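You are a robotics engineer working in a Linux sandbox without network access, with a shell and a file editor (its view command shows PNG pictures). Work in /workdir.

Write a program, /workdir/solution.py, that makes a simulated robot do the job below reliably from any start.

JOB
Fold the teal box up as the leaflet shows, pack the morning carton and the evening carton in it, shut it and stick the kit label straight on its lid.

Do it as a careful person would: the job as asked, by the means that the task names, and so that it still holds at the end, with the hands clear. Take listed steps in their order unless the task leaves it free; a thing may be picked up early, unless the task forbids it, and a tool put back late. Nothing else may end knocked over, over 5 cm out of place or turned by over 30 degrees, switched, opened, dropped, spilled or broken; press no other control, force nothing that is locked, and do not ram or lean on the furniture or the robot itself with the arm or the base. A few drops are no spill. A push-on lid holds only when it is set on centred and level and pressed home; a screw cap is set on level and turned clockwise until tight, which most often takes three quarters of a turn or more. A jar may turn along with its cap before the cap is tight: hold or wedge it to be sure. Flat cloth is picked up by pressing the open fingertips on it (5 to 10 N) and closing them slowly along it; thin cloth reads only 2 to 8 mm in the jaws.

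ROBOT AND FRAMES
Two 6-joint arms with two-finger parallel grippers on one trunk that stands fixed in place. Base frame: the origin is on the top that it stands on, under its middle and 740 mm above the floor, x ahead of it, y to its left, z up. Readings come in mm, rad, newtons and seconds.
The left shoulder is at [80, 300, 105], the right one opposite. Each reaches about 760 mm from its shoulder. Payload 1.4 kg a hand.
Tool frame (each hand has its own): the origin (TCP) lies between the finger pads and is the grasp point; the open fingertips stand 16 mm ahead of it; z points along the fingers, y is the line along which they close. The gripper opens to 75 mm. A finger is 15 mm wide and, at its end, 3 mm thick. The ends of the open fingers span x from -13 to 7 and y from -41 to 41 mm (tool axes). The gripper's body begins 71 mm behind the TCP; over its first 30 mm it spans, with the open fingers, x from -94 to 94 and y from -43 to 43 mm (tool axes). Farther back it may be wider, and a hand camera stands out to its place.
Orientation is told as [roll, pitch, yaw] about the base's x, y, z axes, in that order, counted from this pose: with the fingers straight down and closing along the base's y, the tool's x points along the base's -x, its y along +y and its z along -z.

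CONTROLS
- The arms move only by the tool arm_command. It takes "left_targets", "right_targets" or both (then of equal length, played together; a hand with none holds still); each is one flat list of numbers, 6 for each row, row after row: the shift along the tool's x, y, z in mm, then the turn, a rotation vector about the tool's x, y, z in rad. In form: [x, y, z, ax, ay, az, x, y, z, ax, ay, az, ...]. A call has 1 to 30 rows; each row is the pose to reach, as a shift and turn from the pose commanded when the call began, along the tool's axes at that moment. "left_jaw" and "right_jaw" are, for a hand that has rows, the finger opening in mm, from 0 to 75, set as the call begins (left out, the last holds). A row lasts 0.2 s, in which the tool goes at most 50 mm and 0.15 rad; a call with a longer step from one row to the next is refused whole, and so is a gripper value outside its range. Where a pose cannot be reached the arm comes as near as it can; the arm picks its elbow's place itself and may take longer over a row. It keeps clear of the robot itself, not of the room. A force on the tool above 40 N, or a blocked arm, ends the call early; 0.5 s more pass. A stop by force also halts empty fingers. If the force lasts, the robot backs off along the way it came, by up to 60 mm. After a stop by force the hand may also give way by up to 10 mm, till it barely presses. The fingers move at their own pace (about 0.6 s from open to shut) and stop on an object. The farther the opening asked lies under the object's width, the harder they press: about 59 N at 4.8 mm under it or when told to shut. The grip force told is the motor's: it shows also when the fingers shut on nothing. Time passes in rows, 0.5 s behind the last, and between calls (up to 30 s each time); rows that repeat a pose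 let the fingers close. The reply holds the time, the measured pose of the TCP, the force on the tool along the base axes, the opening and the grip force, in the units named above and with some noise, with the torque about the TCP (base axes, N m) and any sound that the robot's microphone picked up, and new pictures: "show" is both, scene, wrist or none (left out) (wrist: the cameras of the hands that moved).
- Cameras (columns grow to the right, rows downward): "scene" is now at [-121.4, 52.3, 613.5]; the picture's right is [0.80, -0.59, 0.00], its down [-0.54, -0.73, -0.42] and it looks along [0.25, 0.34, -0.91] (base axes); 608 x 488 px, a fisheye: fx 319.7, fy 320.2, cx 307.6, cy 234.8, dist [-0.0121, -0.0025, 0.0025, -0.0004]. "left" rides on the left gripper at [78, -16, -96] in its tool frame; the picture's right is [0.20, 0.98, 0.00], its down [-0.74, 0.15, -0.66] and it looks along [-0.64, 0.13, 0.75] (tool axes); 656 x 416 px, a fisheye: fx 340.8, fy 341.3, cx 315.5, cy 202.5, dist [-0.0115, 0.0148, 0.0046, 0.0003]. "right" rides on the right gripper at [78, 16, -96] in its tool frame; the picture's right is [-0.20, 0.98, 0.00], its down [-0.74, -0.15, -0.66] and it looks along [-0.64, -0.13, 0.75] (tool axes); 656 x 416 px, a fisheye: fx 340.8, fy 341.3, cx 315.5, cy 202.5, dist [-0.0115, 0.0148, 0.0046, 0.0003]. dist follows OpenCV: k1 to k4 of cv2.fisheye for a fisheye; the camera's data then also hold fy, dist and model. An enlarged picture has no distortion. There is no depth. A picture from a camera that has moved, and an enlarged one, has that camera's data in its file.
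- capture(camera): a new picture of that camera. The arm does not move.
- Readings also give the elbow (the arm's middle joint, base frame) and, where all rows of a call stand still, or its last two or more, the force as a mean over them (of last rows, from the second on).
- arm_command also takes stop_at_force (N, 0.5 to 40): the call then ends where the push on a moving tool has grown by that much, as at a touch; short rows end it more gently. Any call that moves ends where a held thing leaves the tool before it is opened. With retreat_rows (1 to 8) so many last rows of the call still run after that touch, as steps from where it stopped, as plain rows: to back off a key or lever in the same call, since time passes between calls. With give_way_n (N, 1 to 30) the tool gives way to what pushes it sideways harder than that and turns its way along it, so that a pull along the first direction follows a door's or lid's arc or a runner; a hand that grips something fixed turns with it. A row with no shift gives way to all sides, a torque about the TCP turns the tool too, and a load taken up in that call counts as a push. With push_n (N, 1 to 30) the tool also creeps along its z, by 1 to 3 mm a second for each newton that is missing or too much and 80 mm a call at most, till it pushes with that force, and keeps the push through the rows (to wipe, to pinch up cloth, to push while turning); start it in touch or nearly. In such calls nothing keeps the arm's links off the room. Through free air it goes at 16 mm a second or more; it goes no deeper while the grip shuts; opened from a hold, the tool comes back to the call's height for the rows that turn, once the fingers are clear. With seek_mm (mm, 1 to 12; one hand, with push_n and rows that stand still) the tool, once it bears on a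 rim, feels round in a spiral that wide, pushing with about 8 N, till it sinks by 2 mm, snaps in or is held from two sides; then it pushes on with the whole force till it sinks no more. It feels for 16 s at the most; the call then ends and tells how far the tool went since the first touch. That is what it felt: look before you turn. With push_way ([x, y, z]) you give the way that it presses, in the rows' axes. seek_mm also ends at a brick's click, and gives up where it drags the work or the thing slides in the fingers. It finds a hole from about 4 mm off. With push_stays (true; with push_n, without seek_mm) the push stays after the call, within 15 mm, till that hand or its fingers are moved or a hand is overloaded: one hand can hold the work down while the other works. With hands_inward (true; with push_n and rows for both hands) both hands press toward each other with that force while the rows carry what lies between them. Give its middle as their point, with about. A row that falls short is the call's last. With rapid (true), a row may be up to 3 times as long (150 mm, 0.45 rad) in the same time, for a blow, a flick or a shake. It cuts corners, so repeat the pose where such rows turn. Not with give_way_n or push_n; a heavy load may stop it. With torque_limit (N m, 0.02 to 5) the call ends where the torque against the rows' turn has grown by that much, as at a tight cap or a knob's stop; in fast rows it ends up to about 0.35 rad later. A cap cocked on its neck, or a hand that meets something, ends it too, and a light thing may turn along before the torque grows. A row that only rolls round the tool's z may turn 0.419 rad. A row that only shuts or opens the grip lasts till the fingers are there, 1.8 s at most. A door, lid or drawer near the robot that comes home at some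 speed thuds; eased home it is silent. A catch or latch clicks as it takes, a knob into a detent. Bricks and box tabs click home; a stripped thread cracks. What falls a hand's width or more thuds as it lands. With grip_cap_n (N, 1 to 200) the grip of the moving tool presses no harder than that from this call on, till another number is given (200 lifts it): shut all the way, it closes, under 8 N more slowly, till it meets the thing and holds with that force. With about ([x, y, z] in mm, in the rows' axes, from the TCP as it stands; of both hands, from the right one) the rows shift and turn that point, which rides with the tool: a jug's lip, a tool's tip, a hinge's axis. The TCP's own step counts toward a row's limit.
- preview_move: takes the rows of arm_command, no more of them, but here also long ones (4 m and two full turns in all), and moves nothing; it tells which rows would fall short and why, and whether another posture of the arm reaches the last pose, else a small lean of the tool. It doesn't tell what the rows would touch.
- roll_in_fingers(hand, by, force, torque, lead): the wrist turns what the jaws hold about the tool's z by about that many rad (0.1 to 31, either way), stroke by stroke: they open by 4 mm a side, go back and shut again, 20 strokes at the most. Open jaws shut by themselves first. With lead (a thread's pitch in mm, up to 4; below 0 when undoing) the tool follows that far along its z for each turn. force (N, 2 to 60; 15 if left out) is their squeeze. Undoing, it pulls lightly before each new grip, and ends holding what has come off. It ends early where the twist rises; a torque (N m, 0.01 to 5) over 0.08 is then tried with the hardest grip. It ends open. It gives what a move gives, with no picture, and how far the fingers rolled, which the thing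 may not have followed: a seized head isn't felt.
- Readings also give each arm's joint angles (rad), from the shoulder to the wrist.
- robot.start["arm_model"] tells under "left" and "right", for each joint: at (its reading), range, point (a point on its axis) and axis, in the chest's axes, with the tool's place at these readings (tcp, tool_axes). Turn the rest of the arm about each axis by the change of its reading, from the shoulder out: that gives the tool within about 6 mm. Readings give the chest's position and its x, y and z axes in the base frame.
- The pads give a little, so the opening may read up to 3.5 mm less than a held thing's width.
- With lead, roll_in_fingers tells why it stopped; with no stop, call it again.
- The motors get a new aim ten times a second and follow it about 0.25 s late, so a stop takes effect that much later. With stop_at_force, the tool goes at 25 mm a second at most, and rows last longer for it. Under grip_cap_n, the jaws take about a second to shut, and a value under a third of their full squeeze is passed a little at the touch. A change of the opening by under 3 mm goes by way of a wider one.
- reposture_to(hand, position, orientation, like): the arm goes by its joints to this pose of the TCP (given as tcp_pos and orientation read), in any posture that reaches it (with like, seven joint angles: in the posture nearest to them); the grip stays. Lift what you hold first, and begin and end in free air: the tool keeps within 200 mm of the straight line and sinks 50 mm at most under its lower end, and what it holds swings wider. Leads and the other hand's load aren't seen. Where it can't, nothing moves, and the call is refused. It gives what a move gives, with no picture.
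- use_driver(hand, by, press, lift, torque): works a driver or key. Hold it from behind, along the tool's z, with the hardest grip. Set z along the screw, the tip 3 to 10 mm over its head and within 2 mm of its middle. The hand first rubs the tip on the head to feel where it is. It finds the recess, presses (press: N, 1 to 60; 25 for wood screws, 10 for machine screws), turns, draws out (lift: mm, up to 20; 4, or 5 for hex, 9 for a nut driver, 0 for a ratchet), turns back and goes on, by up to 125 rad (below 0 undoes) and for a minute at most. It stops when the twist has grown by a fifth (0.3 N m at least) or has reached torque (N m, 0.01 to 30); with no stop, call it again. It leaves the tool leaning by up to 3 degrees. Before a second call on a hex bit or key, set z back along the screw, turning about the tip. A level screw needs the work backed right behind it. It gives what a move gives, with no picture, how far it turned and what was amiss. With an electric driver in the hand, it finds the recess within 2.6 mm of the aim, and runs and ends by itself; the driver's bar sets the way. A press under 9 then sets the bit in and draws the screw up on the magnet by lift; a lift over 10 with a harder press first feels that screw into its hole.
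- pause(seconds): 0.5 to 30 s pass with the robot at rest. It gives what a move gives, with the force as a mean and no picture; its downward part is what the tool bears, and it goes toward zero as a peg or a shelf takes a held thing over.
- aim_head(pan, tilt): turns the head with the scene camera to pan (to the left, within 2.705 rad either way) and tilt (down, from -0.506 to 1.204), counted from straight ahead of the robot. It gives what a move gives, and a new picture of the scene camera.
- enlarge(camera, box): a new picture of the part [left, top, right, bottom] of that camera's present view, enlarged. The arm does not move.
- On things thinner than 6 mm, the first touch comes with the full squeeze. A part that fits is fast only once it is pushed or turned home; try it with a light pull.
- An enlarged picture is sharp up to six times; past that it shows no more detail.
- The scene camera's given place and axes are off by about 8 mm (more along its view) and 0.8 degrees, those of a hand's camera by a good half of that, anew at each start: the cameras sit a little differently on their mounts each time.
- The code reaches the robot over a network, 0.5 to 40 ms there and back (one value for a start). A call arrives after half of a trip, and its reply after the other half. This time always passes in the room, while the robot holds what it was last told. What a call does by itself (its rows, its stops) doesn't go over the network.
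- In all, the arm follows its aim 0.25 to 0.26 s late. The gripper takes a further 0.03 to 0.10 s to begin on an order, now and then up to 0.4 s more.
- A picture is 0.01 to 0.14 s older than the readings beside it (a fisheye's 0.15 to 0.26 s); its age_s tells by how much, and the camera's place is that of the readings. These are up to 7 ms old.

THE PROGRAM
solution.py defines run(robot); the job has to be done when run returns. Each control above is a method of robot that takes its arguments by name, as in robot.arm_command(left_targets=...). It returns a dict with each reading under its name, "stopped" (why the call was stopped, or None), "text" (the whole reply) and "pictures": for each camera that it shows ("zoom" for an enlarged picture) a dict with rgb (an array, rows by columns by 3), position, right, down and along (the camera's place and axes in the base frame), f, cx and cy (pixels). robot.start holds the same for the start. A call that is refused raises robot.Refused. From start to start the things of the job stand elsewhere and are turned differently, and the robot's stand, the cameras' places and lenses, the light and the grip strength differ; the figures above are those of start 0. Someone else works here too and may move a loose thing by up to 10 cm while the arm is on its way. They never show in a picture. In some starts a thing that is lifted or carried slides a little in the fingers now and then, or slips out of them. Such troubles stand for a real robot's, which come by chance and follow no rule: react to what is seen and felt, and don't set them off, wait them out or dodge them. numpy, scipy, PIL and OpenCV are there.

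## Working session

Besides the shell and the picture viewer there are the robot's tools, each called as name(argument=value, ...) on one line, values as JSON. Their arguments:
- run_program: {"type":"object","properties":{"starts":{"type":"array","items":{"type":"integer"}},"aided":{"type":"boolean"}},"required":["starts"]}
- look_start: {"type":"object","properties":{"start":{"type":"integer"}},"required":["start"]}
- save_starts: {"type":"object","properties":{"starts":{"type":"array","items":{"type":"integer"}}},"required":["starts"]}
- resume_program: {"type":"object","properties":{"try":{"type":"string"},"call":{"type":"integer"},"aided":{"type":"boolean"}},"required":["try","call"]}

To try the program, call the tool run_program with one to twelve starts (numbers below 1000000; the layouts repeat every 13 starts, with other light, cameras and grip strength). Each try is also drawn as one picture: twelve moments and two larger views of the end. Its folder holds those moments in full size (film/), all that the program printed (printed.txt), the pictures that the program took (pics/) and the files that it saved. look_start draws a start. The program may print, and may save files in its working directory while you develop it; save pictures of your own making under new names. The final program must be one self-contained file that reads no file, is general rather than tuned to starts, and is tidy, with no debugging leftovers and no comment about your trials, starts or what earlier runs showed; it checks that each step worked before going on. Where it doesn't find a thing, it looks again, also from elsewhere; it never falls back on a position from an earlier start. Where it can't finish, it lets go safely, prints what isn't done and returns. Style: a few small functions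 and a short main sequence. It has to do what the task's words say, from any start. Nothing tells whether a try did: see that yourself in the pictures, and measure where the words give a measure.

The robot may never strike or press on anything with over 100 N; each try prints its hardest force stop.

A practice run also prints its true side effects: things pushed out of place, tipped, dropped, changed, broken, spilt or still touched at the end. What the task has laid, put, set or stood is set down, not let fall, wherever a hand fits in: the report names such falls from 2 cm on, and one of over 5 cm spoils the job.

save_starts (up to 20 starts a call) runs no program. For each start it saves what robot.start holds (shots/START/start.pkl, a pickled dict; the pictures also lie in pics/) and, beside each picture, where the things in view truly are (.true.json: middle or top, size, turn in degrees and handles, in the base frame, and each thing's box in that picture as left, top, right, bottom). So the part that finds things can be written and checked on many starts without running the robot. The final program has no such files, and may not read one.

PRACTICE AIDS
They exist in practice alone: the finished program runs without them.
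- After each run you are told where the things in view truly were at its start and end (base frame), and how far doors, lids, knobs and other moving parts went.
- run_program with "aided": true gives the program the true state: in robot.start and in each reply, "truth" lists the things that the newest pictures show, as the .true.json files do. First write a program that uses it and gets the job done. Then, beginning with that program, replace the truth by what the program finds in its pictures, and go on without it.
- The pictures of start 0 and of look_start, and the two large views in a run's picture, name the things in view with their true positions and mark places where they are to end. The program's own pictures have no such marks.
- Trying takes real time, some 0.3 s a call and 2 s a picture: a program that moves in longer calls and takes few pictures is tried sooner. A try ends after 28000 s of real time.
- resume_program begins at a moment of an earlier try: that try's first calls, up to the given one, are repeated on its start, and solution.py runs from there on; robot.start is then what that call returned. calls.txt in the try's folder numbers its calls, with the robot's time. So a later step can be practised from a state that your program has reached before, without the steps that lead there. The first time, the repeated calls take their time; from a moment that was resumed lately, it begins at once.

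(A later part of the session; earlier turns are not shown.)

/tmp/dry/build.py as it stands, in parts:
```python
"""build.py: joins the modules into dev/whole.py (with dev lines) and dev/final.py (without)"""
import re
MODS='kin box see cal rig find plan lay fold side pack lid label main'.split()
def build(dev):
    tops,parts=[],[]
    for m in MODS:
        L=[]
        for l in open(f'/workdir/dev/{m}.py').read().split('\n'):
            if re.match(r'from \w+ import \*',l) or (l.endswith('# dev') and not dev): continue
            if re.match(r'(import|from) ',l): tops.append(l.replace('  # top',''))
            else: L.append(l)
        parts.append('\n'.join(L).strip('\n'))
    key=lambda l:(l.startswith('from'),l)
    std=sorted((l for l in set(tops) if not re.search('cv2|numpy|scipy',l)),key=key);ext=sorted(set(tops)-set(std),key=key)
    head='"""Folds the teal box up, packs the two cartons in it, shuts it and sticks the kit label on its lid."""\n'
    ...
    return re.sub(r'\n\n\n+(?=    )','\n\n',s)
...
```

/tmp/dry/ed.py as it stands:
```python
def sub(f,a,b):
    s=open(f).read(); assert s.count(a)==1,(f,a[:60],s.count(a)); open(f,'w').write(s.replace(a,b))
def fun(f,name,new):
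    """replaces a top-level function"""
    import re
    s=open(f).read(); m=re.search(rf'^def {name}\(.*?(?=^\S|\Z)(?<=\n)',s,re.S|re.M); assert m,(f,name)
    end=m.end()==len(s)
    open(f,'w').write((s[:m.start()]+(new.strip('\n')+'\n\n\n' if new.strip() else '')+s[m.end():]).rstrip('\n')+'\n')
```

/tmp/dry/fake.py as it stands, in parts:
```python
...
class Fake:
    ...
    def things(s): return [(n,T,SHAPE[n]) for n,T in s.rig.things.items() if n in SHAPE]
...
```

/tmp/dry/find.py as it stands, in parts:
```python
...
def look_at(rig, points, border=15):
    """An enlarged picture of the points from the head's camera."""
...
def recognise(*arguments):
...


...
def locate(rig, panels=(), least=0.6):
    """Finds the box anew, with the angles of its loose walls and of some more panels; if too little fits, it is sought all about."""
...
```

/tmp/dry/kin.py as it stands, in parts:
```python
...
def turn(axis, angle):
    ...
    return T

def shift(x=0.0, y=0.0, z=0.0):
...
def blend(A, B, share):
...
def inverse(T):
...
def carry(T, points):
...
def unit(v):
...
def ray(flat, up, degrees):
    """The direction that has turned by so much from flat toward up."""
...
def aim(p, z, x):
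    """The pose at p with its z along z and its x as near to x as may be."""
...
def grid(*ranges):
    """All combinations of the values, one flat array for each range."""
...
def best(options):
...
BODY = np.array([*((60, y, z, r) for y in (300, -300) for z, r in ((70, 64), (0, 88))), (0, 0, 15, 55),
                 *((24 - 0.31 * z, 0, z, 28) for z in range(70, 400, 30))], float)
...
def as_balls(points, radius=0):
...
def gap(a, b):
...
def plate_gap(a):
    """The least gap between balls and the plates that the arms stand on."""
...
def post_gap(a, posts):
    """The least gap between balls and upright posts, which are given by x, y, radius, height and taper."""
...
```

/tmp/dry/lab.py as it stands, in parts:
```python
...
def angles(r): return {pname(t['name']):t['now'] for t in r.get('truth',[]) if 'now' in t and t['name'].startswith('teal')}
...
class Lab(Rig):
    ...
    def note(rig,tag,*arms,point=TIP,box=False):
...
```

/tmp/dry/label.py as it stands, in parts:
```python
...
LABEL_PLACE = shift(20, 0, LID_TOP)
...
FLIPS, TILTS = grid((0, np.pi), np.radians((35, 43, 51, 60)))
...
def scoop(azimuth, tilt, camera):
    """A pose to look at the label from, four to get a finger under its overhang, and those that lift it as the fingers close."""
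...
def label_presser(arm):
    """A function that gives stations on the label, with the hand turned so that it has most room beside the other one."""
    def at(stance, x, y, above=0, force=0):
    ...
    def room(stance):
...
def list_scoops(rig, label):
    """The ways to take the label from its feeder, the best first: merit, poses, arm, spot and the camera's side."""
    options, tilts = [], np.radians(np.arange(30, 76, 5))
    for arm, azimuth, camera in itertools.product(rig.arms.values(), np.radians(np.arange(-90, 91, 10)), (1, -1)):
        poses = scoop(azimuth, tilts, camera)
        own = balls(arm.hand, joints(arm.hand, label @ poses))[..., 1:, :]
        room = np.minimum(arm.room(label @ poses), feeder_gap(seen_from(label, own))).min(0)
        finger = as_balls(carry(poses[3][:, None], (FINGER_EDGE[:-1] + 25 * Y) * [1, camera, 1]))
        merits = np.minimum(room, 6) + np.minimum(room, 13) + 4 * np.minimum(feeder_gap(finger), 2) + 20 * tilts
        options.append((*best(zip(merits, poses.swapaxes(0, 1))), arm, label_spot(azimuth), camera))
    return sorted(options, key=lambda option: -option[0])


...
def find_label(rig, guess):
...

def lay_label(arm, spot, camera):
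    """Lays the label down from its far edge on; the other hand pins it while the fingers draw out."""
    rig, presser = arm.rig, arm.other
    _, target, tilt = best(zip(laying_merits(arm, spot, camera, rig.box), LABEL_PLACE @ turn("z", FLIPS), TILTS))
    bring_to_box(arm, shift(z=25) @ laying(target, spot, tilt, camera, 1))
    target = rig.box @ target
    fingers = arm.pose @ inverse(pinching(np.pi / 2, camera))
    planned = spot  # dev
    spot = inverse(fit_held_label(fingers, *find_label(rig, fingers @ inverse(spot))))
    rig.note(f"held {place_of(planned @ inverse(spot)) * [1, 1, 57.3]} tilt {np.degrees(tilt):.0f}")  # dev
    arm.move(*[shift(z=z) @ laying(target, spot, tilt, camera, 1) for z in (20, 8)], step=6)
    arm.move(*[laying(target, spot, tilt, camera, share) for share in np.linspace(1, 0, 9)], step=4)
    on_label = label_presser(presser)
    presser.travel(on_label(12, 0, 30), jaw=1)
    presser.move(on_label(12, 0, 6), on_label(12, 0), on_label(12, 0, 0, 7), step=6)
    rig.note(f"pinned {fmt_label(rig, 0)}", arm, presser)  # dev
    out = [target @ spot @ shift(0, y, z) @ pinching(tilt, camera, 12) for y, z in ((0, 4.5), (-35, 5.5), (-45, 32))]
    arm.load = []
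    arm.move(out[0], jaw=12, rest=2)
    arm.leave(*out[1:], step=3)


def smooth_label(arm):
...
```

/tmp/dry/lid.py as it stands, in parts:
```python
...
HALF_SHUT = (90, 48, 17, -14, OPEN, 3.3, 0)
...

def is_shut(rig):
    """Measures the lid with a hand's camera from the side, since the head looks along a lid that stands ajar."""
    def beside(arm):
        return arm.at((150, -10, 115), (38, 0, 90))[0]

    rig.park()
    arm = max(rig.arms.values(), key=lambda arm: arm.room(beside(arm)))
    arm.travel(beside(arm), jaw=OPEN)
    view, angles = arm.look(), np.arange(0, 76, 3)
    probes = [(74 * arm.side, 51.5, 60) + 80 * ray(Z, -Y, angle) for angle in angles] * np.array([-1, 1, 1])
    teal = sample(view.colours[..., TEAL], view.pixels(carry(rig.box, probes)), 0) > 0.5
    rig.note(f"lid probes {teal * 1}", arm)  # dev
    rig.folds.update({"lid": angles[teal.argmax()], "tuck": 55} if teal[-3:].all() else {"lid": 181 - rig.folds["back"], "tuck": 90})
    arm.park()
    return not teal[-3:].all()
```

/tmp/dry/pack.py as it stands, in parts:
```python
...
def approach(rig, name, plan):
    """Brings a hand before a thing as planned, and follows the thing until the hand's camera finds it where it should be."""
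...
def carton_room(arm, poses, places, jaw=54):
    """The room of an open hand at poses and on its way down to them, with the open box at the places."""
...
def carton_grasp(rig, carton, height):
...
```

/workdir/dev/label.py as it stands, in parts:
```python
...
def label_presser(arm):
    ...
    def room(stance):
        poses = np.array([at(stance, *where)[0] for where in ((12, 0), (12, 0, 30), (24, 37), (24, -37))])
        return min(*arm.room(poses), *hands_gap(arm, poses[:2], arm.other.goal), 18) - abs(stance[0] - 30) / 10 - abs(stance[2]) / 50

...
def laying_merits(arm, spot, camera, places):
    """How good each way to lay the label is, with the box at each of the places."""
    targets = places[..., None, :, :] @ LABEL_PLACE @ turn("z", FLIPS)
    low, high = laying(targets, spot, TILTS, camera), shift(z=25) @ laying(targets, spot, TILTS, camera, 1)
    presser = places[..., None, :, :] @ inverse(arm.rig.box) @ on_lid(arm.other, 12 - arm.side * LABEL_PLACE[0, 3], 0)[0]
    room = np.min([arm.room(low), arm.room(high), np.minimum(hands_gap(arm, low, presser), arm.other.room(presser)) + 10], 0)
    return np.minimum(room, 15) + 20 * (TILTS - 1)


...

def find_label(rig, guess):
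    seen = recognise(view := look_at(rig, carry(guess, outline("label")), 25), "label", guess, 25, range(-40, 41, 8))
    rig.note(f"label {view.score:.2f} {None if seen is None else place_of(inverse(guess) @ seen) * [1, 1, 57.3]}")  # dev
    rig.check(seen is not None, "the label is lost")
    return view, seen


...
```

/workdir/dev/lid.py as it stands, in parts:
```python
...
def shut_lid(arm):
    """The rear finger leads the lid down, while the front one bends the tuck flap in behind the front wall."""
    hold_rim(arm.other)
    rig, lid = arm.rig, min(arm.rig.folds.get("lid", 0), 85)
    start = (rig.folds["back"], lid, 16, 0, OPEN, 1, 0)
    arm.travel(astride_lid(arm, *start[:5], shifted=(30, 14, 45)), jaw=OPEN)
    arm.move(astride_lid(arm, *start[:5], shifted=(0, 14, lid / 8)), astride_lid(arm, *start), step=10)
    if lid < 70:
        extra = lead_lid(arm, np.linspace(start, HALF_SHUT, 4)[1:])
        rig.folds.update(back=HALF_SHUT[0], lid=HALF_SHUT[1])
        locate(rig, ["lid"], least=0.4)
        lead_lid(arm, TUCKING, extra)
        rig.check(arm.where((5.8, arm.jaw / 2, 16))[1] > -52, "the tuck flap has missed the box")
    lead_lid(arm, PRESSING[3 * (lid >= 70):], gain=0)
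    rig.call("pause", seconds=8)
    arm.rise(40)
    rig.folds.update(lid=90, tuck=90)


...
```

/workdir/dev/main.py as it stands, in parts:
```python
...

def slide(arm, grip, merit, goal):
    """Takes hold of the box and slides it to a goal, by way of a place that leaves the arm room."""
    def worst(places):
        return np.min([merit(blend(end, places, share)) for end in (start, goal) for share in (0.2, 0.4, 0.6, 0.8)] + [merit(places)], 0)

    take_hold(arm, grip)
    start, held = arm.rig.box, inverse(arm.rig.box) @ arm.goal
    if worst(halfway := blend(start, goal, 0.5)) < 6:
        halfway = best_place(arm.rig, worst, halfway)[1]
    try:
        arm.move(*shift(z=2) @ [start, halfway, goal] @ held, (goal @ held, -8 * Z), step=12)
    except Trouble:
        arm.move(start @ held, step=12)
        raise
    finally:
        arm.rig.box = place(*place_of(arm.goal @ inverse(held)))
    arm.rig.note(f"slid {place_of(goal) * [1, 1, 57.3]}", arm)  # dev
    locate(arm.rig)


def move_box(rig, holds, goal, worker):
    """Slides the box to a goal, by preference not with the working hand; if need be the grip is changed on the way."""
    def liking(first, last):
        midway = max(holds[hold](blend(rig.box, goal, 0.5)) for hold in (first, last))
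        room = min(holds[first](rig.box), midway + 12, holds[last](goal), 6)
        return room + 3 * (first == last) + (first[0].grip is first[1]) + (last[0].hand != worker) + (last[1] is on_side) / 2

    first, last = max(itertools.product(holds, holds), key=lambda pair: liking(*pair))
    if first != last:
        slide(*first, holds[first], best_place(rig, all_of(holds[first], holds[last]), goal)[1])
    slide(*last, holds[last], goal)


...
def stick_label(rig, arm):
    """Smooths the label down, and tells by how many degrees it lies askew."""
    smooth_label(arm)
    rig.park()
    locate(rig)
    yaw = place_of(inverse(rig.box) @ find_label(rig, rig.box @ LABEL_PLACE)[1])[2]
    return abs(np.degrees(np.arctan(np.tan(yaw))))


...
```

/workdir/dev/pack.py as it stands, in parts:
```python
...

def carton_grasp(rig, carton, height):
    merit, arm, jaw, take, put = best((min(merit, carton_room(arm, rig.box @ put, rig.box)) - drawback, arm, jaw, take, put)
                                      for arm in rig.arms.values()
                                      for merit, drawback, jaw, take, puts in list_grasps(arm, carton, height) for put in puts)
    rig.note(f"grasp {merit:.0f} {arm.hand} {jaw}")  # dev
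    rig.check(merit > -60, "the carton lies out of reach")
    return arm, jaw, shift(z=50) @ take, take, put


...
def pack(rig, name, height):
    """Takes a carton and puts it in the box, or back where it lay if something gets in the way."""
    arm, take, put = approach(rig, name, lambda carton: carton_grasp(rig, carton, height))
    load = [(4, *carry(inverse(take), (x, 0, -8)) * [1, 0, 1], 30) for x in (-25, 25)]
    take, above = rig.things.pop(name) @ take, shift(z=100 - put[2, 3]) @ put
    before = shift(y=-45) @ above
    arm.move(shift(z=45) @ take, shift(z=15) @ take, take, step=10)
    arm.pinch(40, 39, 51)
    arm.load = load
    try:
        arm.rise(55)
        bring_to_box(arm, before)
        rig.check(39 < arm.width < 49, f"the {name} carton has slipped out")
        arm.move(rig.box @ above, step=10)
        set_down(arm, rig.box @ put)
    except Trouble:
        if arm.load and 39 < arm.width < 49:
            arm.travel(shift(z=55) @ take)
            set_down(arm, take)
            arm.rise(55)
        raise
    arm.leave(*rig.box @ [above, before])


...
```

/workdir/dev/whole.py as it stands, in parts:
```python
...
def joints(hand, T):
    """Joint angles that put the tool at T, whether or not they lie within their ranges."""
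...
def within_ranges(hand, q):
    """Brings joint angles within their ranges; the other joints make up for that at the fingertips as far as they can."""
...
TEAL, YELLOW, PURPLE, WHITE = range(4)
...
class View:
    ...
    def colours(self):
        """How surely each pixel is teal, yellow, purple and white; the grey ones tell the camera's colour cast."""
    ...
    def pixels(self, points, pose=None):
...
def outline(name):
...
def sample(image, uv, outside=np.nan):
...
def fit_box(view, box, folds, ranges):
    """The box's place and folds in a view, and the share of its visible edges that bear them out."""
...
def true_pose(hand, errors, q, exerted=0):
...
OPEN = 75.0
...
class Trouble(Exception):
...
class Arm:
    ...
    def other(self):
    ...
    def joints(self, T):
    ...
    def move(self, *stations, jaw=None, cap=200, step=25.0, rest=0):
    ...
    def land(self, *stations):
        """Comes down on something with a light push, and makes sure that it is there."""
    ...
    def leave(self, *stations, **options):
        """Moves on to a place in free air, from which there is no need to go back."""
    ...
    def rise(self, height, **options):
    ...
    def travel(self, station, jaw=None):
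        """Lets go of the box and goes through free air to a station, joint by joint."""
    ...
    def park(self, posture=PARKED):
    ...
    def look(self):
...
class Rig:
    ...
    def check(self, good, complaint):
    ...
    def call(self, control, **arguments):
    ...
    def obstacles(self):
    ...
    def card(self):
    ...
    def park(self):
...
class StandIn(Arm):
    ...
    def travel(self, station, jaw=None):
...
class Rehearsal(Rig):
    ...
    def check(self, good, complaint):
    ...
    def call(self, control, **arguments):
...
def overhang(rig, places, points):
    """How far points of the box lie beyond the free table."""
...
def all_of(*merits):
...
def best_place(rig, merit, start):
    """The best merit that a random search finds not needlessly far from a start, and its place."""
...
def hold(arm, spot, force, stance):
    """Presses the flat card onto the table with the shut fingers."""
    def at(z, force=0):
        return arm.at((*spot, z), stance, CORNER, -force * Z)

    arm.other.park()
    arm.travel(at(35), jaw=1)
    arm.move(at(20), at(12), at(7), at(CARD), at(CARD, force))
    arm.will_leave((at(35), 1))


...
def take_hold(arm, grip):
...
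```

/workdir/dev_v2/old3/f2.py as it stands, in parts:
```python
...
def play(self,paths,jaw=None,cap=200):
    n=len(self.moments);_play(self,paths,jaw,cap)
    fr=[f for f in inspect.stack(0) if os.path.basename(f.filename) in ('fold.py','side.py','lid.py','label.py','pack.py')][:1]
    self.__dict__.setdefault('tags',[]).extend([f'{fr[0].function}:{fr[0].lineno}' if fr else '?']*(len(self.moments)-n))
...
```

```bash
cd /workdir/dev; cat > e_.py <<'E'
from ed import *
sub('lid.py','''        rig.folds.update(back=HALF_SHUT[0], lid=HALF_SHUT[1])
        locate(rig, ["lid"], least=0.4)
''','''        relocate(rig, back=HALF_SHUT[0], lid=HALF_SHUT[1] - 3)
''')
open('find.py','a').write('''

def relocate(rig, **folds):
    """Finds the box anew close by while the hands hide most of it and keep panels at known angles."""
    rig.folds.update(folds)
    if rig.scene is not None:
        box, _, share = fit_box(look_at(rig, rig.card()), rig.box, rig.folds, {})
        rig.fitted = box, _, share, folds  # dev
        rig.note("located", box=True)  # dev
        if share > 0.55:
            rig.box = box
''')
sub('main.py','''def slide(arm, grip, merit, goal):
    """Takes hold of the box and slides it to a goal, by way of a place that leaves the arm room."""
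    def worst(places):
        return np.min([merit(blend(end, places, share)) for end in (start, goal) for share in (0.2, 0.4, 0.6, 0.8)] + [merit(places)], 0)

    take_hold(arm, grip)
    start, held = arm.rig.box, inverse(arm.rig.box) @ arm.goal
    if worst(halfway := blend(start, goal, 0.5)) < 6:
        halfway = best_place(arm.rig, worst, halfway)[1]
''','''def stopover(rig, goal, first, last):
    """A place on the box's way to a goal, such that the way there has the first merit and the way on the last."""
    def worth(places):
        return sum(np.min([merit(blend(end, places, share)) for share in (0.25, 0.5, 0.75, 1)], 0).clip(max=10)
                   for end, merit in ((rig.box, first), (goal, last)))

    halfway = blend(rig.box, goal, 0.5)
    return halfway if worth(halfway) > 15 else best_place(rig, worth, halfway)[1]


def slide(arm, grip, merit, goal):
    """Takes hold of the box and slides it to a goal, or back if it is stopped on the way."""
    take_hold(arm, grip)
    start, halfway, held = arm.rig.box, stopover(arm.rig, goal, merit, merit), inverse(arm.rig.box) @ arm.goal
''')
sub('main.py','best_place(rig, all_of(holds[first], holds[last]), goal)[1])','stopover(rig, goal, holds[first], holds[last]))')
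sub('label.py','''def find_label(rig, guess):
    seen = recognise(view := look_at(rig, carry(guess, outline("label")), 25), "label", guess, 25, range(-40, 41, 8))''','''def find_label(rig, guess, most=40):
    seen = recognise(view := look_at(rig, carry(guess, outline("label")), 25), "label", guess, 25, range(-most, most + 1, 8))''')
sub('main.py','find_label(rig, rig.box @ LABEL_PLACE)[1]','find_label(rig, rig.box @ LABEL_PLACE, 176)[1]')
sub('label.py','return np.minimum(room, 15) + 20 * (TILTS - 1)','return np.minimum(room, 15) + 20 * (TILTS - 1) + 2 * np.cos(FLIPS)')
fun('label.py','smooth_label','''
def press_label(arm):
    """Presses the label on spot by spot, since a stroke would drag the box along."""
    on_label = label_presser(arm)
    arm.travel(on_label(14, 0, 30), jaw=1)
    for x, y in zip(*grid((20, -20), (0, 31, -31))):
        arm.leave(on_label(x, y, 8), on_label(x, y), on_label(x, y, 0, 6), on_label(x, y, 0, 6), on_label(x, y, 8), step=12)
    arm.rise(30)
''')
sub('label.py','((12, 0), (12, 0, 30), (24, 37), (24, -37))','((12, 0), (12, 0, 30), *zip(*grid((20, -20), (31, -31))))')
sub('main.py','smooth_label(arm)','press_label(arm)');sub('main.py','Smooths the label down','Presses the label on')
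fun('pack.py','carton_grasp','''
def best_grasp(rig, carton, height):
    return best((min(merit, carton_room(arm, rig.box @ put, rig.box)) - drawback, arm, jaw, take, put) for arm in rig.arms.values()
                for merit, drawback, jaw, take, puts in list_grasps(arm, carton, height) for put in puts)


def list_drags(rig, carton, height):
    """The ways to draw a carton aside with the shut fingertips on its top: merit, arm, opening, first pose and last."""
    lean, azimuth, spin = grid((0, 0.3, 0.6), *[np.radians(np.arange(0, 360, 45))] * 2)
    firsts = turn("z", azimuth) @ turn("y", lean) @ turn("z", spin) @ aim([0, 0, 16], -Z, X)
    for way in [shift(*45 * ray(X, Y, angle)) for angle in range(0, 360, 45)]:
        rim = as_balls(carry(carton @ way, np.transpose(grid((-46, -23, 0, 23, 46), (-23, 0, 23), [0]))))
        free = min(plate_gap(rim), gap(rim, np.vstack([BODY, as_balls(rig.card())])), post_gap(rim - (0, 0, 17, 0), rig.obstacles()))
        if free > 5 > overhang(rig, carton @ way, outline("morning")):
            gain = best_grasp(rig, carton @ way, height)[0]
            for arm in rig.arms.values():
                rooms = carton_room(arm, np.array([carton @ firsts, carton @ way @ firsts]), rig.box, 1).min(0) - 10 * lean
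                yield min(gain, rooms.max()) + rooms.max() / 20 - 10, arm, 1, firsts[rooms.argmax()], way @ firsts[rooms.argmax()]


def reach_carton(rig, name, height):
    """Brings an open hand over a carton, after drawing it into the open if it is hard to grasp where it lies."""
    def plan(carton):
        merit, arm, jaw, first, last = grasp = best_grasp(rig, carton, height)
        if merit < -3 and tried < 2:
            merit, arm, jaw, first, last = best([grasp, *list_drags(rig, carton, height)])
        rig.note(f"grasp {merit:.0f} {arm.hand} {jaw} {grasp[0]:.0f}")  # dev
        rig.check(merit > -60, "the carton lies out of reach")
        return arm, jaw, shift(z=50) @ first, first, last

    for tried in range(3):
        arm, first, last = approach(rig, name, plan)
        if arm.jaw > 1:
            return arm, first, last
        first, last = rig.things[name] @ [first, last]
        arm.land(shift(z=8) @ first, first, (first, -3 * Z))
        arm.move((last, 1.5 * unit((last - first)[:3, 3]) - 4 * Z), step=5)
        rig.things[name] = shift(*(arm.pose - first)[:2, 3]) @ rig.things[name]
        rig.note("dragged", arm)  # dev
        arm.rise(50)
''')
sub('pack.py','approach(rig, name, lambda carton: carton_grasp(rig, carton, height))','reach_carton(rig, name, height)')
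E
python3 e_.py; python3 build.py; grep -n "^def ray" -A4 kin.py; cat > tl.py <<'E'
import lab,whole
from lab import *
def run(robot,*a):
    real=whole.lead_lid;n=[0]
    def lead(arm,states,*b,**k):
        if states is whole.TUCKING and arm.rig.scene is not None and not n[0]:
            n[0]=1;real(arm,states[:1],*b,**k);arm.rig.call('pause',seconds=5);raise Trouble('test')
        return real(arm,states,*b,**k)
    whole.lead_lid=lead
    lab.run(robot,*a)
E
MOD=tl sh use.sh "" 2 9e9; cp *.py /tmp/dry/; cd /tmp/dry; (OMP_NUM_THREADS=1 nohup nice python3 fake.py 8,4 > /tmp/dry/all.txt 2>&1 &) ; (OMP_NUM_THREADS=1 nohup nice python3 fake.py 6,3 > /tmp/dry/all2.txt 2>&1 &)
```

```text
68:def ray(flat, up, degrees):
69-    """The direction that has turned by so much from flat toward up."""
70-    return np.cos(np.radians(degrees)) * flat + np.sin(np.radians(degrees)) * up
71-
72-
```

resume_program(try="078_start62", call=440, aided=true)

```text
start 62: the program ran to its end; ended at 1237 s after 73 calls; force stops 0; side effects: tk box flap is still touched; picture: runs/080_start62/film.png
truly, at the start (base frame, mm): teal box middle [262.0, -20.0, 2.0], turned 93.0 degrees; morning carton middle [205.0, -449.0, 9.0], turned 78.0 degrees; teal box inside top [258.0, -20.0, 3.0], turned 93.0 degrees; evening carton middle [261.0, -321.0, 9.0], turned 141.0 degrees; kit label middle [266.0, 375.0, 75.0], turned 127.0 degrees; label feeder middle [234.0, 351.0, 38.0], turned 127.0 degrees; teal box left inner wall middle [273.0, -202.0, 2.0], turned to -0.0 degrees (shut 90.0, open 0.0); teal box left wall top middle [271.0, -170.0, 2.0], turned to -0.0 degrees (shut 90.0, open 0.0); teal box left front ear middle [348.0, -122.0, 2.0], turned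 to -0.0 degrees (shut 90.0, open 0.0); teal box right inner wall middle [251.0, 163.0, 2.0], turned to -0.0 degrees (shut 90.0, open 0.0); teal box left outer wall middle [269.0, -138.0, 2.0], turned to -0.0 degrees (shut 90.0, open 0.0); teal box right front ear middle [335.0, 92.0, 2.0], turned to -0.0 degrees (shut 90.0, open 0.0); teal box right wall top middle [253.0, 131.0, 2.0], turned to -0.0 degrees (shut 90.0, open 0.0); teal box right outer wall middle [255.0, 98.0, 2.0], turned to -0.0 degrees (shut 90.0, open 0.0); teal box left back ear middle [189.0, -132.0, 2.0], turned to 0.0 degrees (shut 90.0, open 0.0); teal box front wall middle [342.0, -15.0, 2.0], turned to 0.0 degrees (shut 90.0, open 0.0)
truly, at the end (base frame, mm): teal box middle [205.0, -120.0, 2.0], turned -66.0 degrees; morning carton middle [211.0, -120.0, 12.0], turned -66.0 degrees; teal box inside top [209.0, -118.0, 3.0], turned -66.0 degrees; evening carton middle [208.0, -117.0, 29.0], turned -66.0 degrees; kit label middle [259.0, 390.0, 75.0], turned 116.0 degrees; teal box tuck flap middle [157.0, -141.0, 114.0], turned to 57.2 degrees (shut 90.0, open 0.0); teal box right wall top middle [240.0, -198.0, 61.0], turned to 83.2 degrees (shut 90.0, open 0.0); teal box right front ear middle [210.0, -211.0, 32.0], turned to 89.4 degrees (shut 90.0, open 0.0); teal box lid middle [215.0, -115.0, 92.0], turned to 50.3 degrees (shut 90.0, open 0.0); teal box right inner wall middle [239.0, -194.0, 33.0], turned to 96.0 degrees (shut 90.0, open 0.0); teal box right outer wall middle [241.0, -201.0, 31.0], turned to 89.6 degrees (shut 90.0, open 0.0); teal box front wall middle [155.0, -142.0, 31.0], turned to 82.9 degrees (shut 90.0, open 0.0); teal box left lid wing middle [173.0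, -54.0, 75.0], turned to 99.5 degrees (shut 90.0, open 0.0); teal box left wall top middle [171.0, -42.0, 61.0], turned to 87.1 degrees (shut 90.0, open 0.0); teal box left front ear middle [141.0, -55.0, 32.0], turned to 89.6 degrees (shut 90.0, open 0.0); teal box left inner wall middle [172.0, -45.0, 32.0], turned to 92.2 degrees (shut 90.0, open 0.0)
truly, parts that move: teal box left inner wall turns from 90 (shut) to 0 (open) degrees: -0 at the start, -0 to 92.2 on the way, 92.2 at the end; teal box left wall top turns from 90 (shut) to 0 (open) degrees: -0 at the start, -0 to 87.1 on the way, 87.1 at the end; teal box left front ear turns from 90 (shut) to 0 (open) degrees: -0 at the start, -0 to 89.6 on the way, 89.6 at the end; teal box right inner wall turns from 90 (shut) to 0 (open) degrees: -0 at the start, -0 to 97.3 on the way, 96 at the end; teal box left outer wall turns from 90 (shut) to 0 (open) degrees: -0 at the start, -0 to 89.5 on the way, 89.5 at the end; teal box right front ear turns from 90 (shut) to 0 (open) degrees: -0 at the start, -0 to 89.5 on the way, 89.4 at the end; teal box right wall top turns from 90 (shut) to 0 (open) degrees: -0 at the start, -0 to 83.3 on the way, 83.2 at the end; teal box right outer wall turns from 90 (shut) to 0 (open) degrees: -0 at the start, -0 to 90 on the way, 89.6 at the end
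```

```bash
cd /workdir/dev; cut -c1-200 ../runs/080_start62/out.txt | sed 's/box\[[^ ]* //; s/[lr][WIT][0-9]* //g' | grep -v closing | tail -n +10; cat /tmp/dry/all*.txt | cut -c1-170; for n in 8 4 6 3; do grep -E "grasp|dragged" /tmp/fake_start$n/out.txt | cut -c1-50 | tr '\n' ' '; echo; done
```

```text
[455] located q0.75 B(277.8 -109.5 -54.7) err(0.4 -0.1 -0.3) B92/91 lid46/46 
[456] lid [ 48  17 -14  56] x[-0.6  0.7] l:(13.8 -14.7 115.0) e(1.8 -5.9 -1.8) F(0.9 -0.9 0.6) w56.0  B91 F83 lid47 tuck55
[457] lid [ 48  17 -14  56] x[0.3 1.1] l:(13.7 -11.8 115.7) e(1.7 -3.0 -1.2) F(0.2 -0.8 -0.4) w56.1  B91 F83 lid45 tuck55
TROUBLE test ['shut_lid', 'lead']
[458] then l:(9.7 -38.1 125.8) e(1.8 -2.9 -0.9) F(0.2 -0.8 -0.5) w56.1 r:(81.5 -7.8 66.4) e(-3.5 0.9 2.7) F(0.2 0.0 -11.8) w0.4  B91 F83 lid45 tuck55
[463] located q0.92 B(271.3 -111.8 -50.6) err(1.0 0.1 -0.2) B93/91 lid23/24 lW98/100 rW96/95 
[466] lid probes [0 0 0 0 1 1 1 1 1 1 1 1 1 1 1 1 1 1 1 1 1 1 0 0 0 0] l:(150.6 -9.4 113.4) e(0.5 0.6 -1.6) F(0.0 -0.1 0.6) w75.0  B91 F83 lid24 tuck56
=== call 468 t=1160 real=182 place_label
[468] grasp 23 14 left [ 15. -33.  90.] 30  
[471] hand sees label 70.72 [-1.  3.  0.]  
[472] scooped l:(361.6 336.6 88.4) e(-0.0 0.3 -0.1) F(0.2 0.1 0.4) w49.6  B91 F83 lid24 tuck56
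[479] taken [([259.0, 390.0, 75.0], 116.0, 0)] l:(368.9 328.7 161.2) e(0.1 -0.1 -0.7) F(0.2 -0.0 0.3) w0.1  B91 F83 lid24 tuck56
[480] located q0.64 B(271.6 -111.9 -50.5) err(1.3 0.3 -0.2) B92/91 
[482] located q0.65 B(271.6 -111.9 -50.5) err(1.1 1.7 -0.1) B92/91 
[483] label 0.05 None  
TROUBLE the label is lost ['lay_label', 'find_label']
[483] then l:(-9.0 31.6 108.7) e(2.1 -0.9 -2.3) F(0.3 0.2 0.2) w0.1 r:(245.8 -127.4 207.4) e(-1.8 -0.4 -1.3) F(0.0 -0.1 0.3) w0.4  B91 F83 lid25 tuc
[485] located q0.70 B(270.6 -112.7 -50.8) err(1.0 0.4 -0.5) B92/91 
[485] grasp 24 14 left [ 15. -33.  90.] 30  
[488] hand sees label 90.87 [ 17.   -2.8 -10. ]  
[488] grasp -13 -32 right [-15. -33. -90.] 75  
[493] hand sees label 90.63 [ -7. -11.  -2.]  
[494] scooped r:(-361.1 347.9 103.7) e(1.2 1.2 3.6) F(-0.3 0.1 0.4) w50.6  lW100
[501] taken [([259.0, 390.0, 75.0], 116.0, 0)] r:(-358.4 339.5 127.6) e(0.7 2.0 -10.3) F(-0.4 0.3 0.1) w0.0  lW100
[502] located q0.83 B(270.5 -112.8 -50.9) err(1.1 0.3 -0.5) B101/91 
[505] poor fit 0.26  
[508] located q0.63 B(222.9 -182.6 -63.0) err(-0.3 -0.1 -0.6) B104/91 
[510] located q0.65 B(220.4 -147.7 -65.2) err(28.9 3.6 1.2) B105/91 
[511] label 0.15 None  
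TROUBLE the label is lost ['lay_label', 'find_label']
[511] then l:(436.4 321.9 212.5) e(0.3 -1.7 3.8) F(-0.1 0.9 -1.8) w49.7 r:(52.9 -46.0 118.5) e(7.4 0.6 6.2) F(-1.0 -0.4 -1.4) w0.0  B91 F83 lid50 tuck57
8 [181] pressed: Lpla/label 0.9
8 [186] clamped: Lpla/label 1
8 [232] dragged: Rf-0/morning -1.5, Rf+0/morning -0.9
8 [233] grasp 6 right 58 6: Rf-0/morning -1.5, Rf+0/morning -0.9
8 [278] follow 158.0 [0.8 1.  0.1]: Lcam/label 3.9
8 [281] >> fold_wing right -16: Lcam/label 2.8
8 [391] label 1.00 [ 0. -0.  0.]: ARMS Lf-/Rf+ -12
8 calls 391 time 1027 box [ 262.2 -124.9   -1.5]
4 [193] dragged: Lf-0/morning -1.5, Lf+0/morning -0.9
4 [194] grasp 12 left 75.0 12: Lf-0/morning -1.5, Lf+0/morning -0.9
4 [304] presser 9 (45, 12, -45): LIMIT right J6 -0.13
4 [315] label 1.00 [-0.  0. -0.]: ARMS Lf-/Rf+ -11, ARMS Lf+/Rf+ -7.5, ARMS Lf+/Rpl -5.3, ARMS Lpl/Rpl -4.6, ARMS Lpl/Rca 1.1
4 calls 315 time 815 box [ 320.3 -104.6   -1.4]
6 [199] dragged: Lf+0/evening -1.5, Lf-0/evening -1.5
6 [200] grasp 13 left 75.0 13: Lf+0/evening -1.5, Lf-0/evening -1.5
6 [306] presser 18 (30, 12, 0): LIMIT right J6 -0.062
6 [317] label 1.00 [ 0.  0. -0.]: ARMS Lf-/Rf+ -12, ARMS Lca/Rpl -1.3
6 calls 317 time 821 box [ 321.8 -102.7   -1.5]
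3 [309] label 1.00 [-0.  0.  0.]: ARMS Lf-/Rf+ -12
3 calls 309 time 812 box [260.5 123.1  -1.4]
[229] grasp -3 right 1 -18   [232] dragged r:(344.4 -268.4 17.7) e(-1.0 -0.2 0. [233] grasp 6 right 58 6   [251] grasp 15 right 75.0 15   [364] grasp 67 14 right [-15. -33. -90.] 75   
[190] grasp 3 left 1 -8   [193] dragged l:(188.3 -176.0 18.1) e(1.7 -0.5 1.0 [194] grasp 12 left 75.0 12   [204] grasp 19 left 75.0 19   [288] grasp 60 15 right [  0. -28.   0.] 50   
[186] grasp 12 left 75.0 12   [196] grasp 0 left 1 -20   [199] dragged l:(249.2 -64.1 18.1) e(0.9 -1.4 0.9) [200] grasp 13 left 75.0 13   [290] grasp 60 17 right [  3.5 -28.9  10. ] 45   
[187] grasp 17 right 75.0 17   [197] grasp 0 right 58 0   [282] grasp 55 15 left [-15.  -32.7 -70. ] 40   
```

```bash
cd /workdir/dev; grep -E "closing" ../runs/080_start62/out.txt | head -6 | cut -c1-130; for d in ../runs/078_start*; do grep -A9 -m1 "grasp.*\]" $d/out.txt | awk '/grasp/{printf "%s %s %s %s %s %s | ",$5,$6,$7,$8,$9,$10} /closing|taken/{match($0,/\[\(\[[^)]*\)/);printf "%s ",substr($0,RSTART+3,RLENGTH-4)}' | sed 's/\.0//g; s/, /,/g'; echo; done | grep .
```

```text
[473] closing [([265.0, 368.0, 90.0], 127.0, 0)] l:(365.5 335.7 97.6) e(0.6 -0.8 -0.3) F(-0.2 -0.2 -0.2) w40.0  box[270,-108,2]-50
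[474] closing [([265.0, 366.0, 94.0], 127.0, 23)] l:(366.9 335.7 104.5) e(0.5 -0.9 0.2) F(0.7 0.5 1.8) w30.1  box[270,-108,2]-50/0
[475] closing [([264.0, 365.0, 95.0], 126.0, 29)] l:(366.8 332.8 109.1) e(1.3 -3.8 -1.1) F(0.6 0.9 2.2) w21.1  box[270,-108,2]-50/
[476] closing [([266.0, 368.0, 97.0], 132.0, 53)] l:(364.2 335.3 114.1) e(1.4 -1.1 -1.1) F(-0.0 0.2 0.7) w13.0  box[270,-108,2]-50
[477] closing [([266.0, 368.0, 101.0], 128.0, 64)] l:(367.0 336.1 113.9) e(1.2 -0.4 0.4) F(0.0 0.2 0.8) w6.0  box[270,-108,2]-50/0
[478] closing [([266.0, 368.0, 101.0], 126.0, 65)] l:(368.9 335.6 112.5) e(0.6 -1.2 0.6) F(0.0 0.1 0.3) w0.1  box[270,-108,2]-50/0
left [-15. -33. -90.] 65  | 168,505,85],116,0 166,504,87],116,0 164,504,88],116,0 166,504,91],116,22 167,507,90],105,18 166,507,89],104,23 160,502,134],104,26 
left [-14. -31.2 -40. ] 60 | left [-15. -31.8 -50. ] 50 | 51,535,88],52,0 51,537,93],45,17 
right [-15. -33. -90.] 75  | 227,170,83],94,0 226,170,86],94,0 225,169,89],94,0 225,169,90],94,0 223,183,83],75,8 224,184,84],73,12 214,183,125],73,22 
right [-15. -33. -90.] 75  | 185,141,82],117,0 184,141,85],118,6 184,141,86],118,11 183,141,90],118,16 183,139,85],118,13 183,139,85],118,17 180,135,128],118,21 
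left [-15. -32.9 -80. ] 70 | left [-15. -32.9 -80. ] 70 | left [-15. -32.9 -80. ] 70 | 
right [ 14. -31.2 40. ] | 200,-467,88],-121,0 202,-468,94],-121,22 202,-466,99],-116,27 204,-466,104],-112,34 205,-466,105],-112,35 206,-464,104],-109,35 206,-472,146],-109,45 
left [-15. -32.9 -80. ] 60 | 223,474,85],93,0 220,474,88],93,0 219,474,90],93,9 218,478,91],89,25 218,479,91],91,25 217,479,90],91,23 211,475,133],90,36 
```

```bash
cd /workdir/dev; cat > e_.py <<'E'
from ed import *
fun('lid.py','is_shut','''
def is_shut(rig):
    """Looks for card above the box with a hand's camera from the side, since the head may look along a lid that stands ajar."""
    def beside(arm):
        return arm.at((150, -10, 115), (38, 0, 90))[0]

    rig.park()
    arm = max(rig.arms.values(), key=lambda arm: arm.room(beside(arm)))
    arm.travel(beside(arm), jaw=OPEN)
    view, angles = arm.look(), np.arange(0, 79, 3)
    probes = (-74 * arm.side, 51.5, 60) + 80 * ray(Z, -Y, angles[:, None])
    ajar = angles[sample(view.colours[..., TEAL], view.pixels(carry(rig.box, probes)), 0) > 0.5]
    rig.note(f"lid probes {ajar}", arm)  # dev
    if len(ajar) > 1:
        rig.folds.update(lid=max(ajar[0], min(rig.folds["lid"], 35)), tuck=55)
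    else:
        rig.folds.update(lid=181 - rig.folds["back"], tuck=90)
    arm.park()
    return len(ajar) < 2
''')
sub('label.py','np.radians(np.arange(-90, 91, 10))','np.radians(np.arange(-100, 101, 10))')
sub('label.py','''        poses = scoop(azimuth, tilts, camera)
''','''        poses = scoop(azimuth, tilts, camera)
        poses[0] = inverse(label) @ true_pose(arm.hand, arm.errors, within_ranges(arm.hand, arm.joints(label @ poses[0])))
''')
sub('main.py','''    lay_label(arm, spot, camera)
    return arm
''','''    lay_label(arm, spot, camera)
    return arm.other
''')
sub('main.py','''    press_label(arm)
''','''    arm.other.park()
    press_label(arm)
''')
sub('label.py','''    on_label = label_presser(arm)
    arm.travel(on_label(14, 0, 30), jaw=1)''','''    on_label = label_presser(arm)
    arm.travel(on_label(12, 0, 30), jaw=1)''')
E
python3 e_.py; python3 build.py; python3 m_.py | grep -v "room"; MOD=tl sh use.sh "" 2 9e9; cp *.py /tmp/dry/; cd /tmp/dry; (OMP_NUM_THREADS=1 nohup nice python3 fake.py 1,12,0 > /tmp/dry/all.txt 2>&1 &) ; (OMP_NUM_THREADS=1 nohup nice python3 fake.py 9,11,5 > /tmp/dry/all2.txt 2>&1 &)
```

```text
0 [(46, 13, 'l', -40, 55, -1), (44, 13, 'l', -50, 50, -1), (43, 11, 'l', -30, 50, -1)]
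1 [(53, 65, 'r', -90, 75, -1), (53, 68, 'r', -80, 75, -1), (53, 67, 'r', -70, 75, -1)]
2 [(53, 62, 'r', -90, 75, -1), (53, 43, 'r', -80, 75, -1), (50, 15, 'r', -70, 65, -1)]
3 [(40, 12, 'l', -70, 40, -1), (40, 12, 'l', -90, 40, -1), (39, 14, 'l', -80, 35, -1)]
4 [(46, 14, 'r', -10, 55, -1), (44, 18, 'r', 0, 50, -1), (44, 12, 'r', -20, 50, -1)]
5 [(44, 13, 'l', -80, 50, -1), (43, 17, 'l', -90, 45, -1), (41, 16, 'l', -70, 40, -1)]
6 [(43, 14, 'r', 10, 45, -1), (41, 12, 'r', 20, 45, -1), (41, 17, 'r', -40, 40, 1)]
7 [(48, 17, 'l', -90, 60, -1), (43, 17, 'l', -80, 45, -1), (39, 14, 'l', -100, 65, -1)]
8 [(53, 65, 'r', -90, 75, -1), (53, 68, 'r', -80, 75, -1), (53, 70, 'r', -70, 75, -1)]
9 [(53, 65, 'r', -90, 75, -1), (53, 68, 'r', -80, 75, -1), (53, 70, 'r', -70, 75, -1)]
10 [(32, 14, 'l', 100, 30, 1), (28, 2, 'l', 90, 41, 1), (24, 2, 'l', 80, 32, 1)]
11 [(43, 14, 'r', -10, 45, -1), (41, 14, 'r', -50, 40, -1), (41, 24, 'r', -40, 40, -1)]
12 [(43, 12, 'l', -90, 50, -1), (37, 15, 'l', -80, 30, -1), (37, 19, 'l', -100, 60, -1)]
```

resume_program(try="078_start62", call=440, aided=true)

```text
start 62: the program ran to its end; ended at 1296 s after 114 calls; force stops 0; side effects: none; picture: runs/081_start62/film.png
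truly, at the start (base frame, mm): teal box middle [262.0, -20.0, 2.0], turned 93.0 degrees; morning carton middle [205.0, -449.0, 9.0], turned 78.0 degrees; teal box inside top [258.0, -20.0, 3.0], turned 93.0 degrees; evening carton middle [261.0, -321.0, 9.0], turned 141.0 degrees; kit label middle [266.0, 375.0, 75.0], turned 127.0 degrees; label feeder middle [234.0, 351.0, 38.0], turned 127.0 degrees; teal box left inner wall middle [273.0, -202.0, 2.0], turned to -0.0 degrees (shut 90.0, open 0.0); teal box left wall top middle [271.0, -170.0, 2.0], turned to -0.0 degrees (shut 90.0, open 0.0); teal box left front ear middle [348.0, -122.0, 2.0], turned to -0.0 degrees (shut 90.0, open 0.0); teal box right inner wall middle [251.0, 163.0, 2.0], turned to -0.0 degrees (shut 90.0, open 0.0); teal box left outer wall middle [269.0, -138.0, 2.0], turned to -0.0 degrees (shut 90.0, open 0.0); teal box right front ear middle [335.0, 92.0, 2.0], turned to -0.0 degrees (shut 90.0, open 0.0); teal box right wall top middle [253.0, 131.0, 2.0], turned to -0.0 degrees (shut 90.0, open 0.0); teal box right outer wall middle [255.0, 98.0, 2.0], turned to -0.0 degrees (shut 90.0, open 0.0); teal box left back ear middle [189.0, -132.0, 2.0], turned to 0.0 degrees (shut 90.0, open 0.0); teal box front wall middle [342.0, -15.0, 2.0], turned to 0.0 degrees (shut 90.0, open 0.0)
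truly, at the end (base frame, mm): teal box middle [262.0, -112.0, 2.0], turned -44.0 degrees; kit label middle [278.0, 356.0, 75.0], turned 109.0 degrees; teal box lid middle [267.0, -107.0, 60.0], turned to 96.1 degrees (shut 90.0, open 0.0); teal box right wall top middle [323.0, -172.0, 61.0], turned to 83.4 degrees (shut 90.0, open 0.0); teal box back wall middle [300.0, -73.0, 31.0], turned to 84.3 degrees (shut 90.0, open 0.0); teal box right lid wing middle [321.0, -160.0, 38.0], turned to 94.8 degrees (shut 90.0, open 0.0); teal box right back ear middle [345.0, -149.0, 32.0], turned to 89.4 degrees (shut 90.0, open 0.0); teal box right inner wall middle [320.0, -169.0, 33.0], turned to 95.9 degrees (shut 90.0, open 0.0); teal box right outer wall middle [326.0, -174.0, 31.0], turned to 89.5 degrees (shut 90.0, open 0.0); teal box tuck flap middle [230.0, -145.0, 34.0], turned to 82.0 degrees (shut 90.0, open 0.0); teal box right front ear middle [300.0, -195.0, 32.0], turned to 89.4 degrees (shut 90.0, open 0.0); teal box left wall top middle [201.0, -53.0, 61.0], turned to 87.0 degrees (shut 90.0, open 0.0); teal box front wall middle [224.0, -152.0, 31.0], turned to 82.9 degrees (shut 90.0, open 0.0); teal box left lid wing middle [215.0, -56.0, 39.0], turned to 99.7 degrees (shut 90.0, open 0.0); teal box left back ear middle [224.0, -30.0, 32.0], turned to 89.4 degrees (shut 90.0, open 0.0); teal box left inner wall middle [204.0, -55.0, 32.0], turned to 92.3 degrees (shut 90.0, open 0.0)
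truly, parts that move: teal box left inner wall turns from 90 (shut) to 0 (open) degrees: -0 at the start, -0 to 92.3 on the way, 92.3 at the end; teal box left wall top turns from 90 (shut) to 0 (open) degrees: -0 at the start, -0 to 87.1 on the way, 87 at the end; teal box left front ear turns from 90 (shut) to 0 (open) degrees: -0 at the start, -0 to 89.7 on the way, 89.4 at the end; teal box right inner wall turns from 90 (shut) to 0 (open) degrees: -0 at the start, -0 to 97.3 on the way, 95.9 at the end; teal box left outer wall turns from 90 (shut) to 0 (open) degrees: -0 at the start, -0 to 89.5 on the way, 89.5 at the end; teal box right front ear turns from 90 (shut) to 0 (open) degrees: -0 at the start, -0 to 90.3 on the way, 89.4 at the end; teal box right wall top turns from 90 (shut) to 0 (open) degrees: -0 at the start, -0 to 83.4 on the way, 83.4 at the end; teal box right outer wall turns from 90 (shut) to 0 (open) degrees: -0 at the start, -0 to 90 on the way, 89.5 at the end
```

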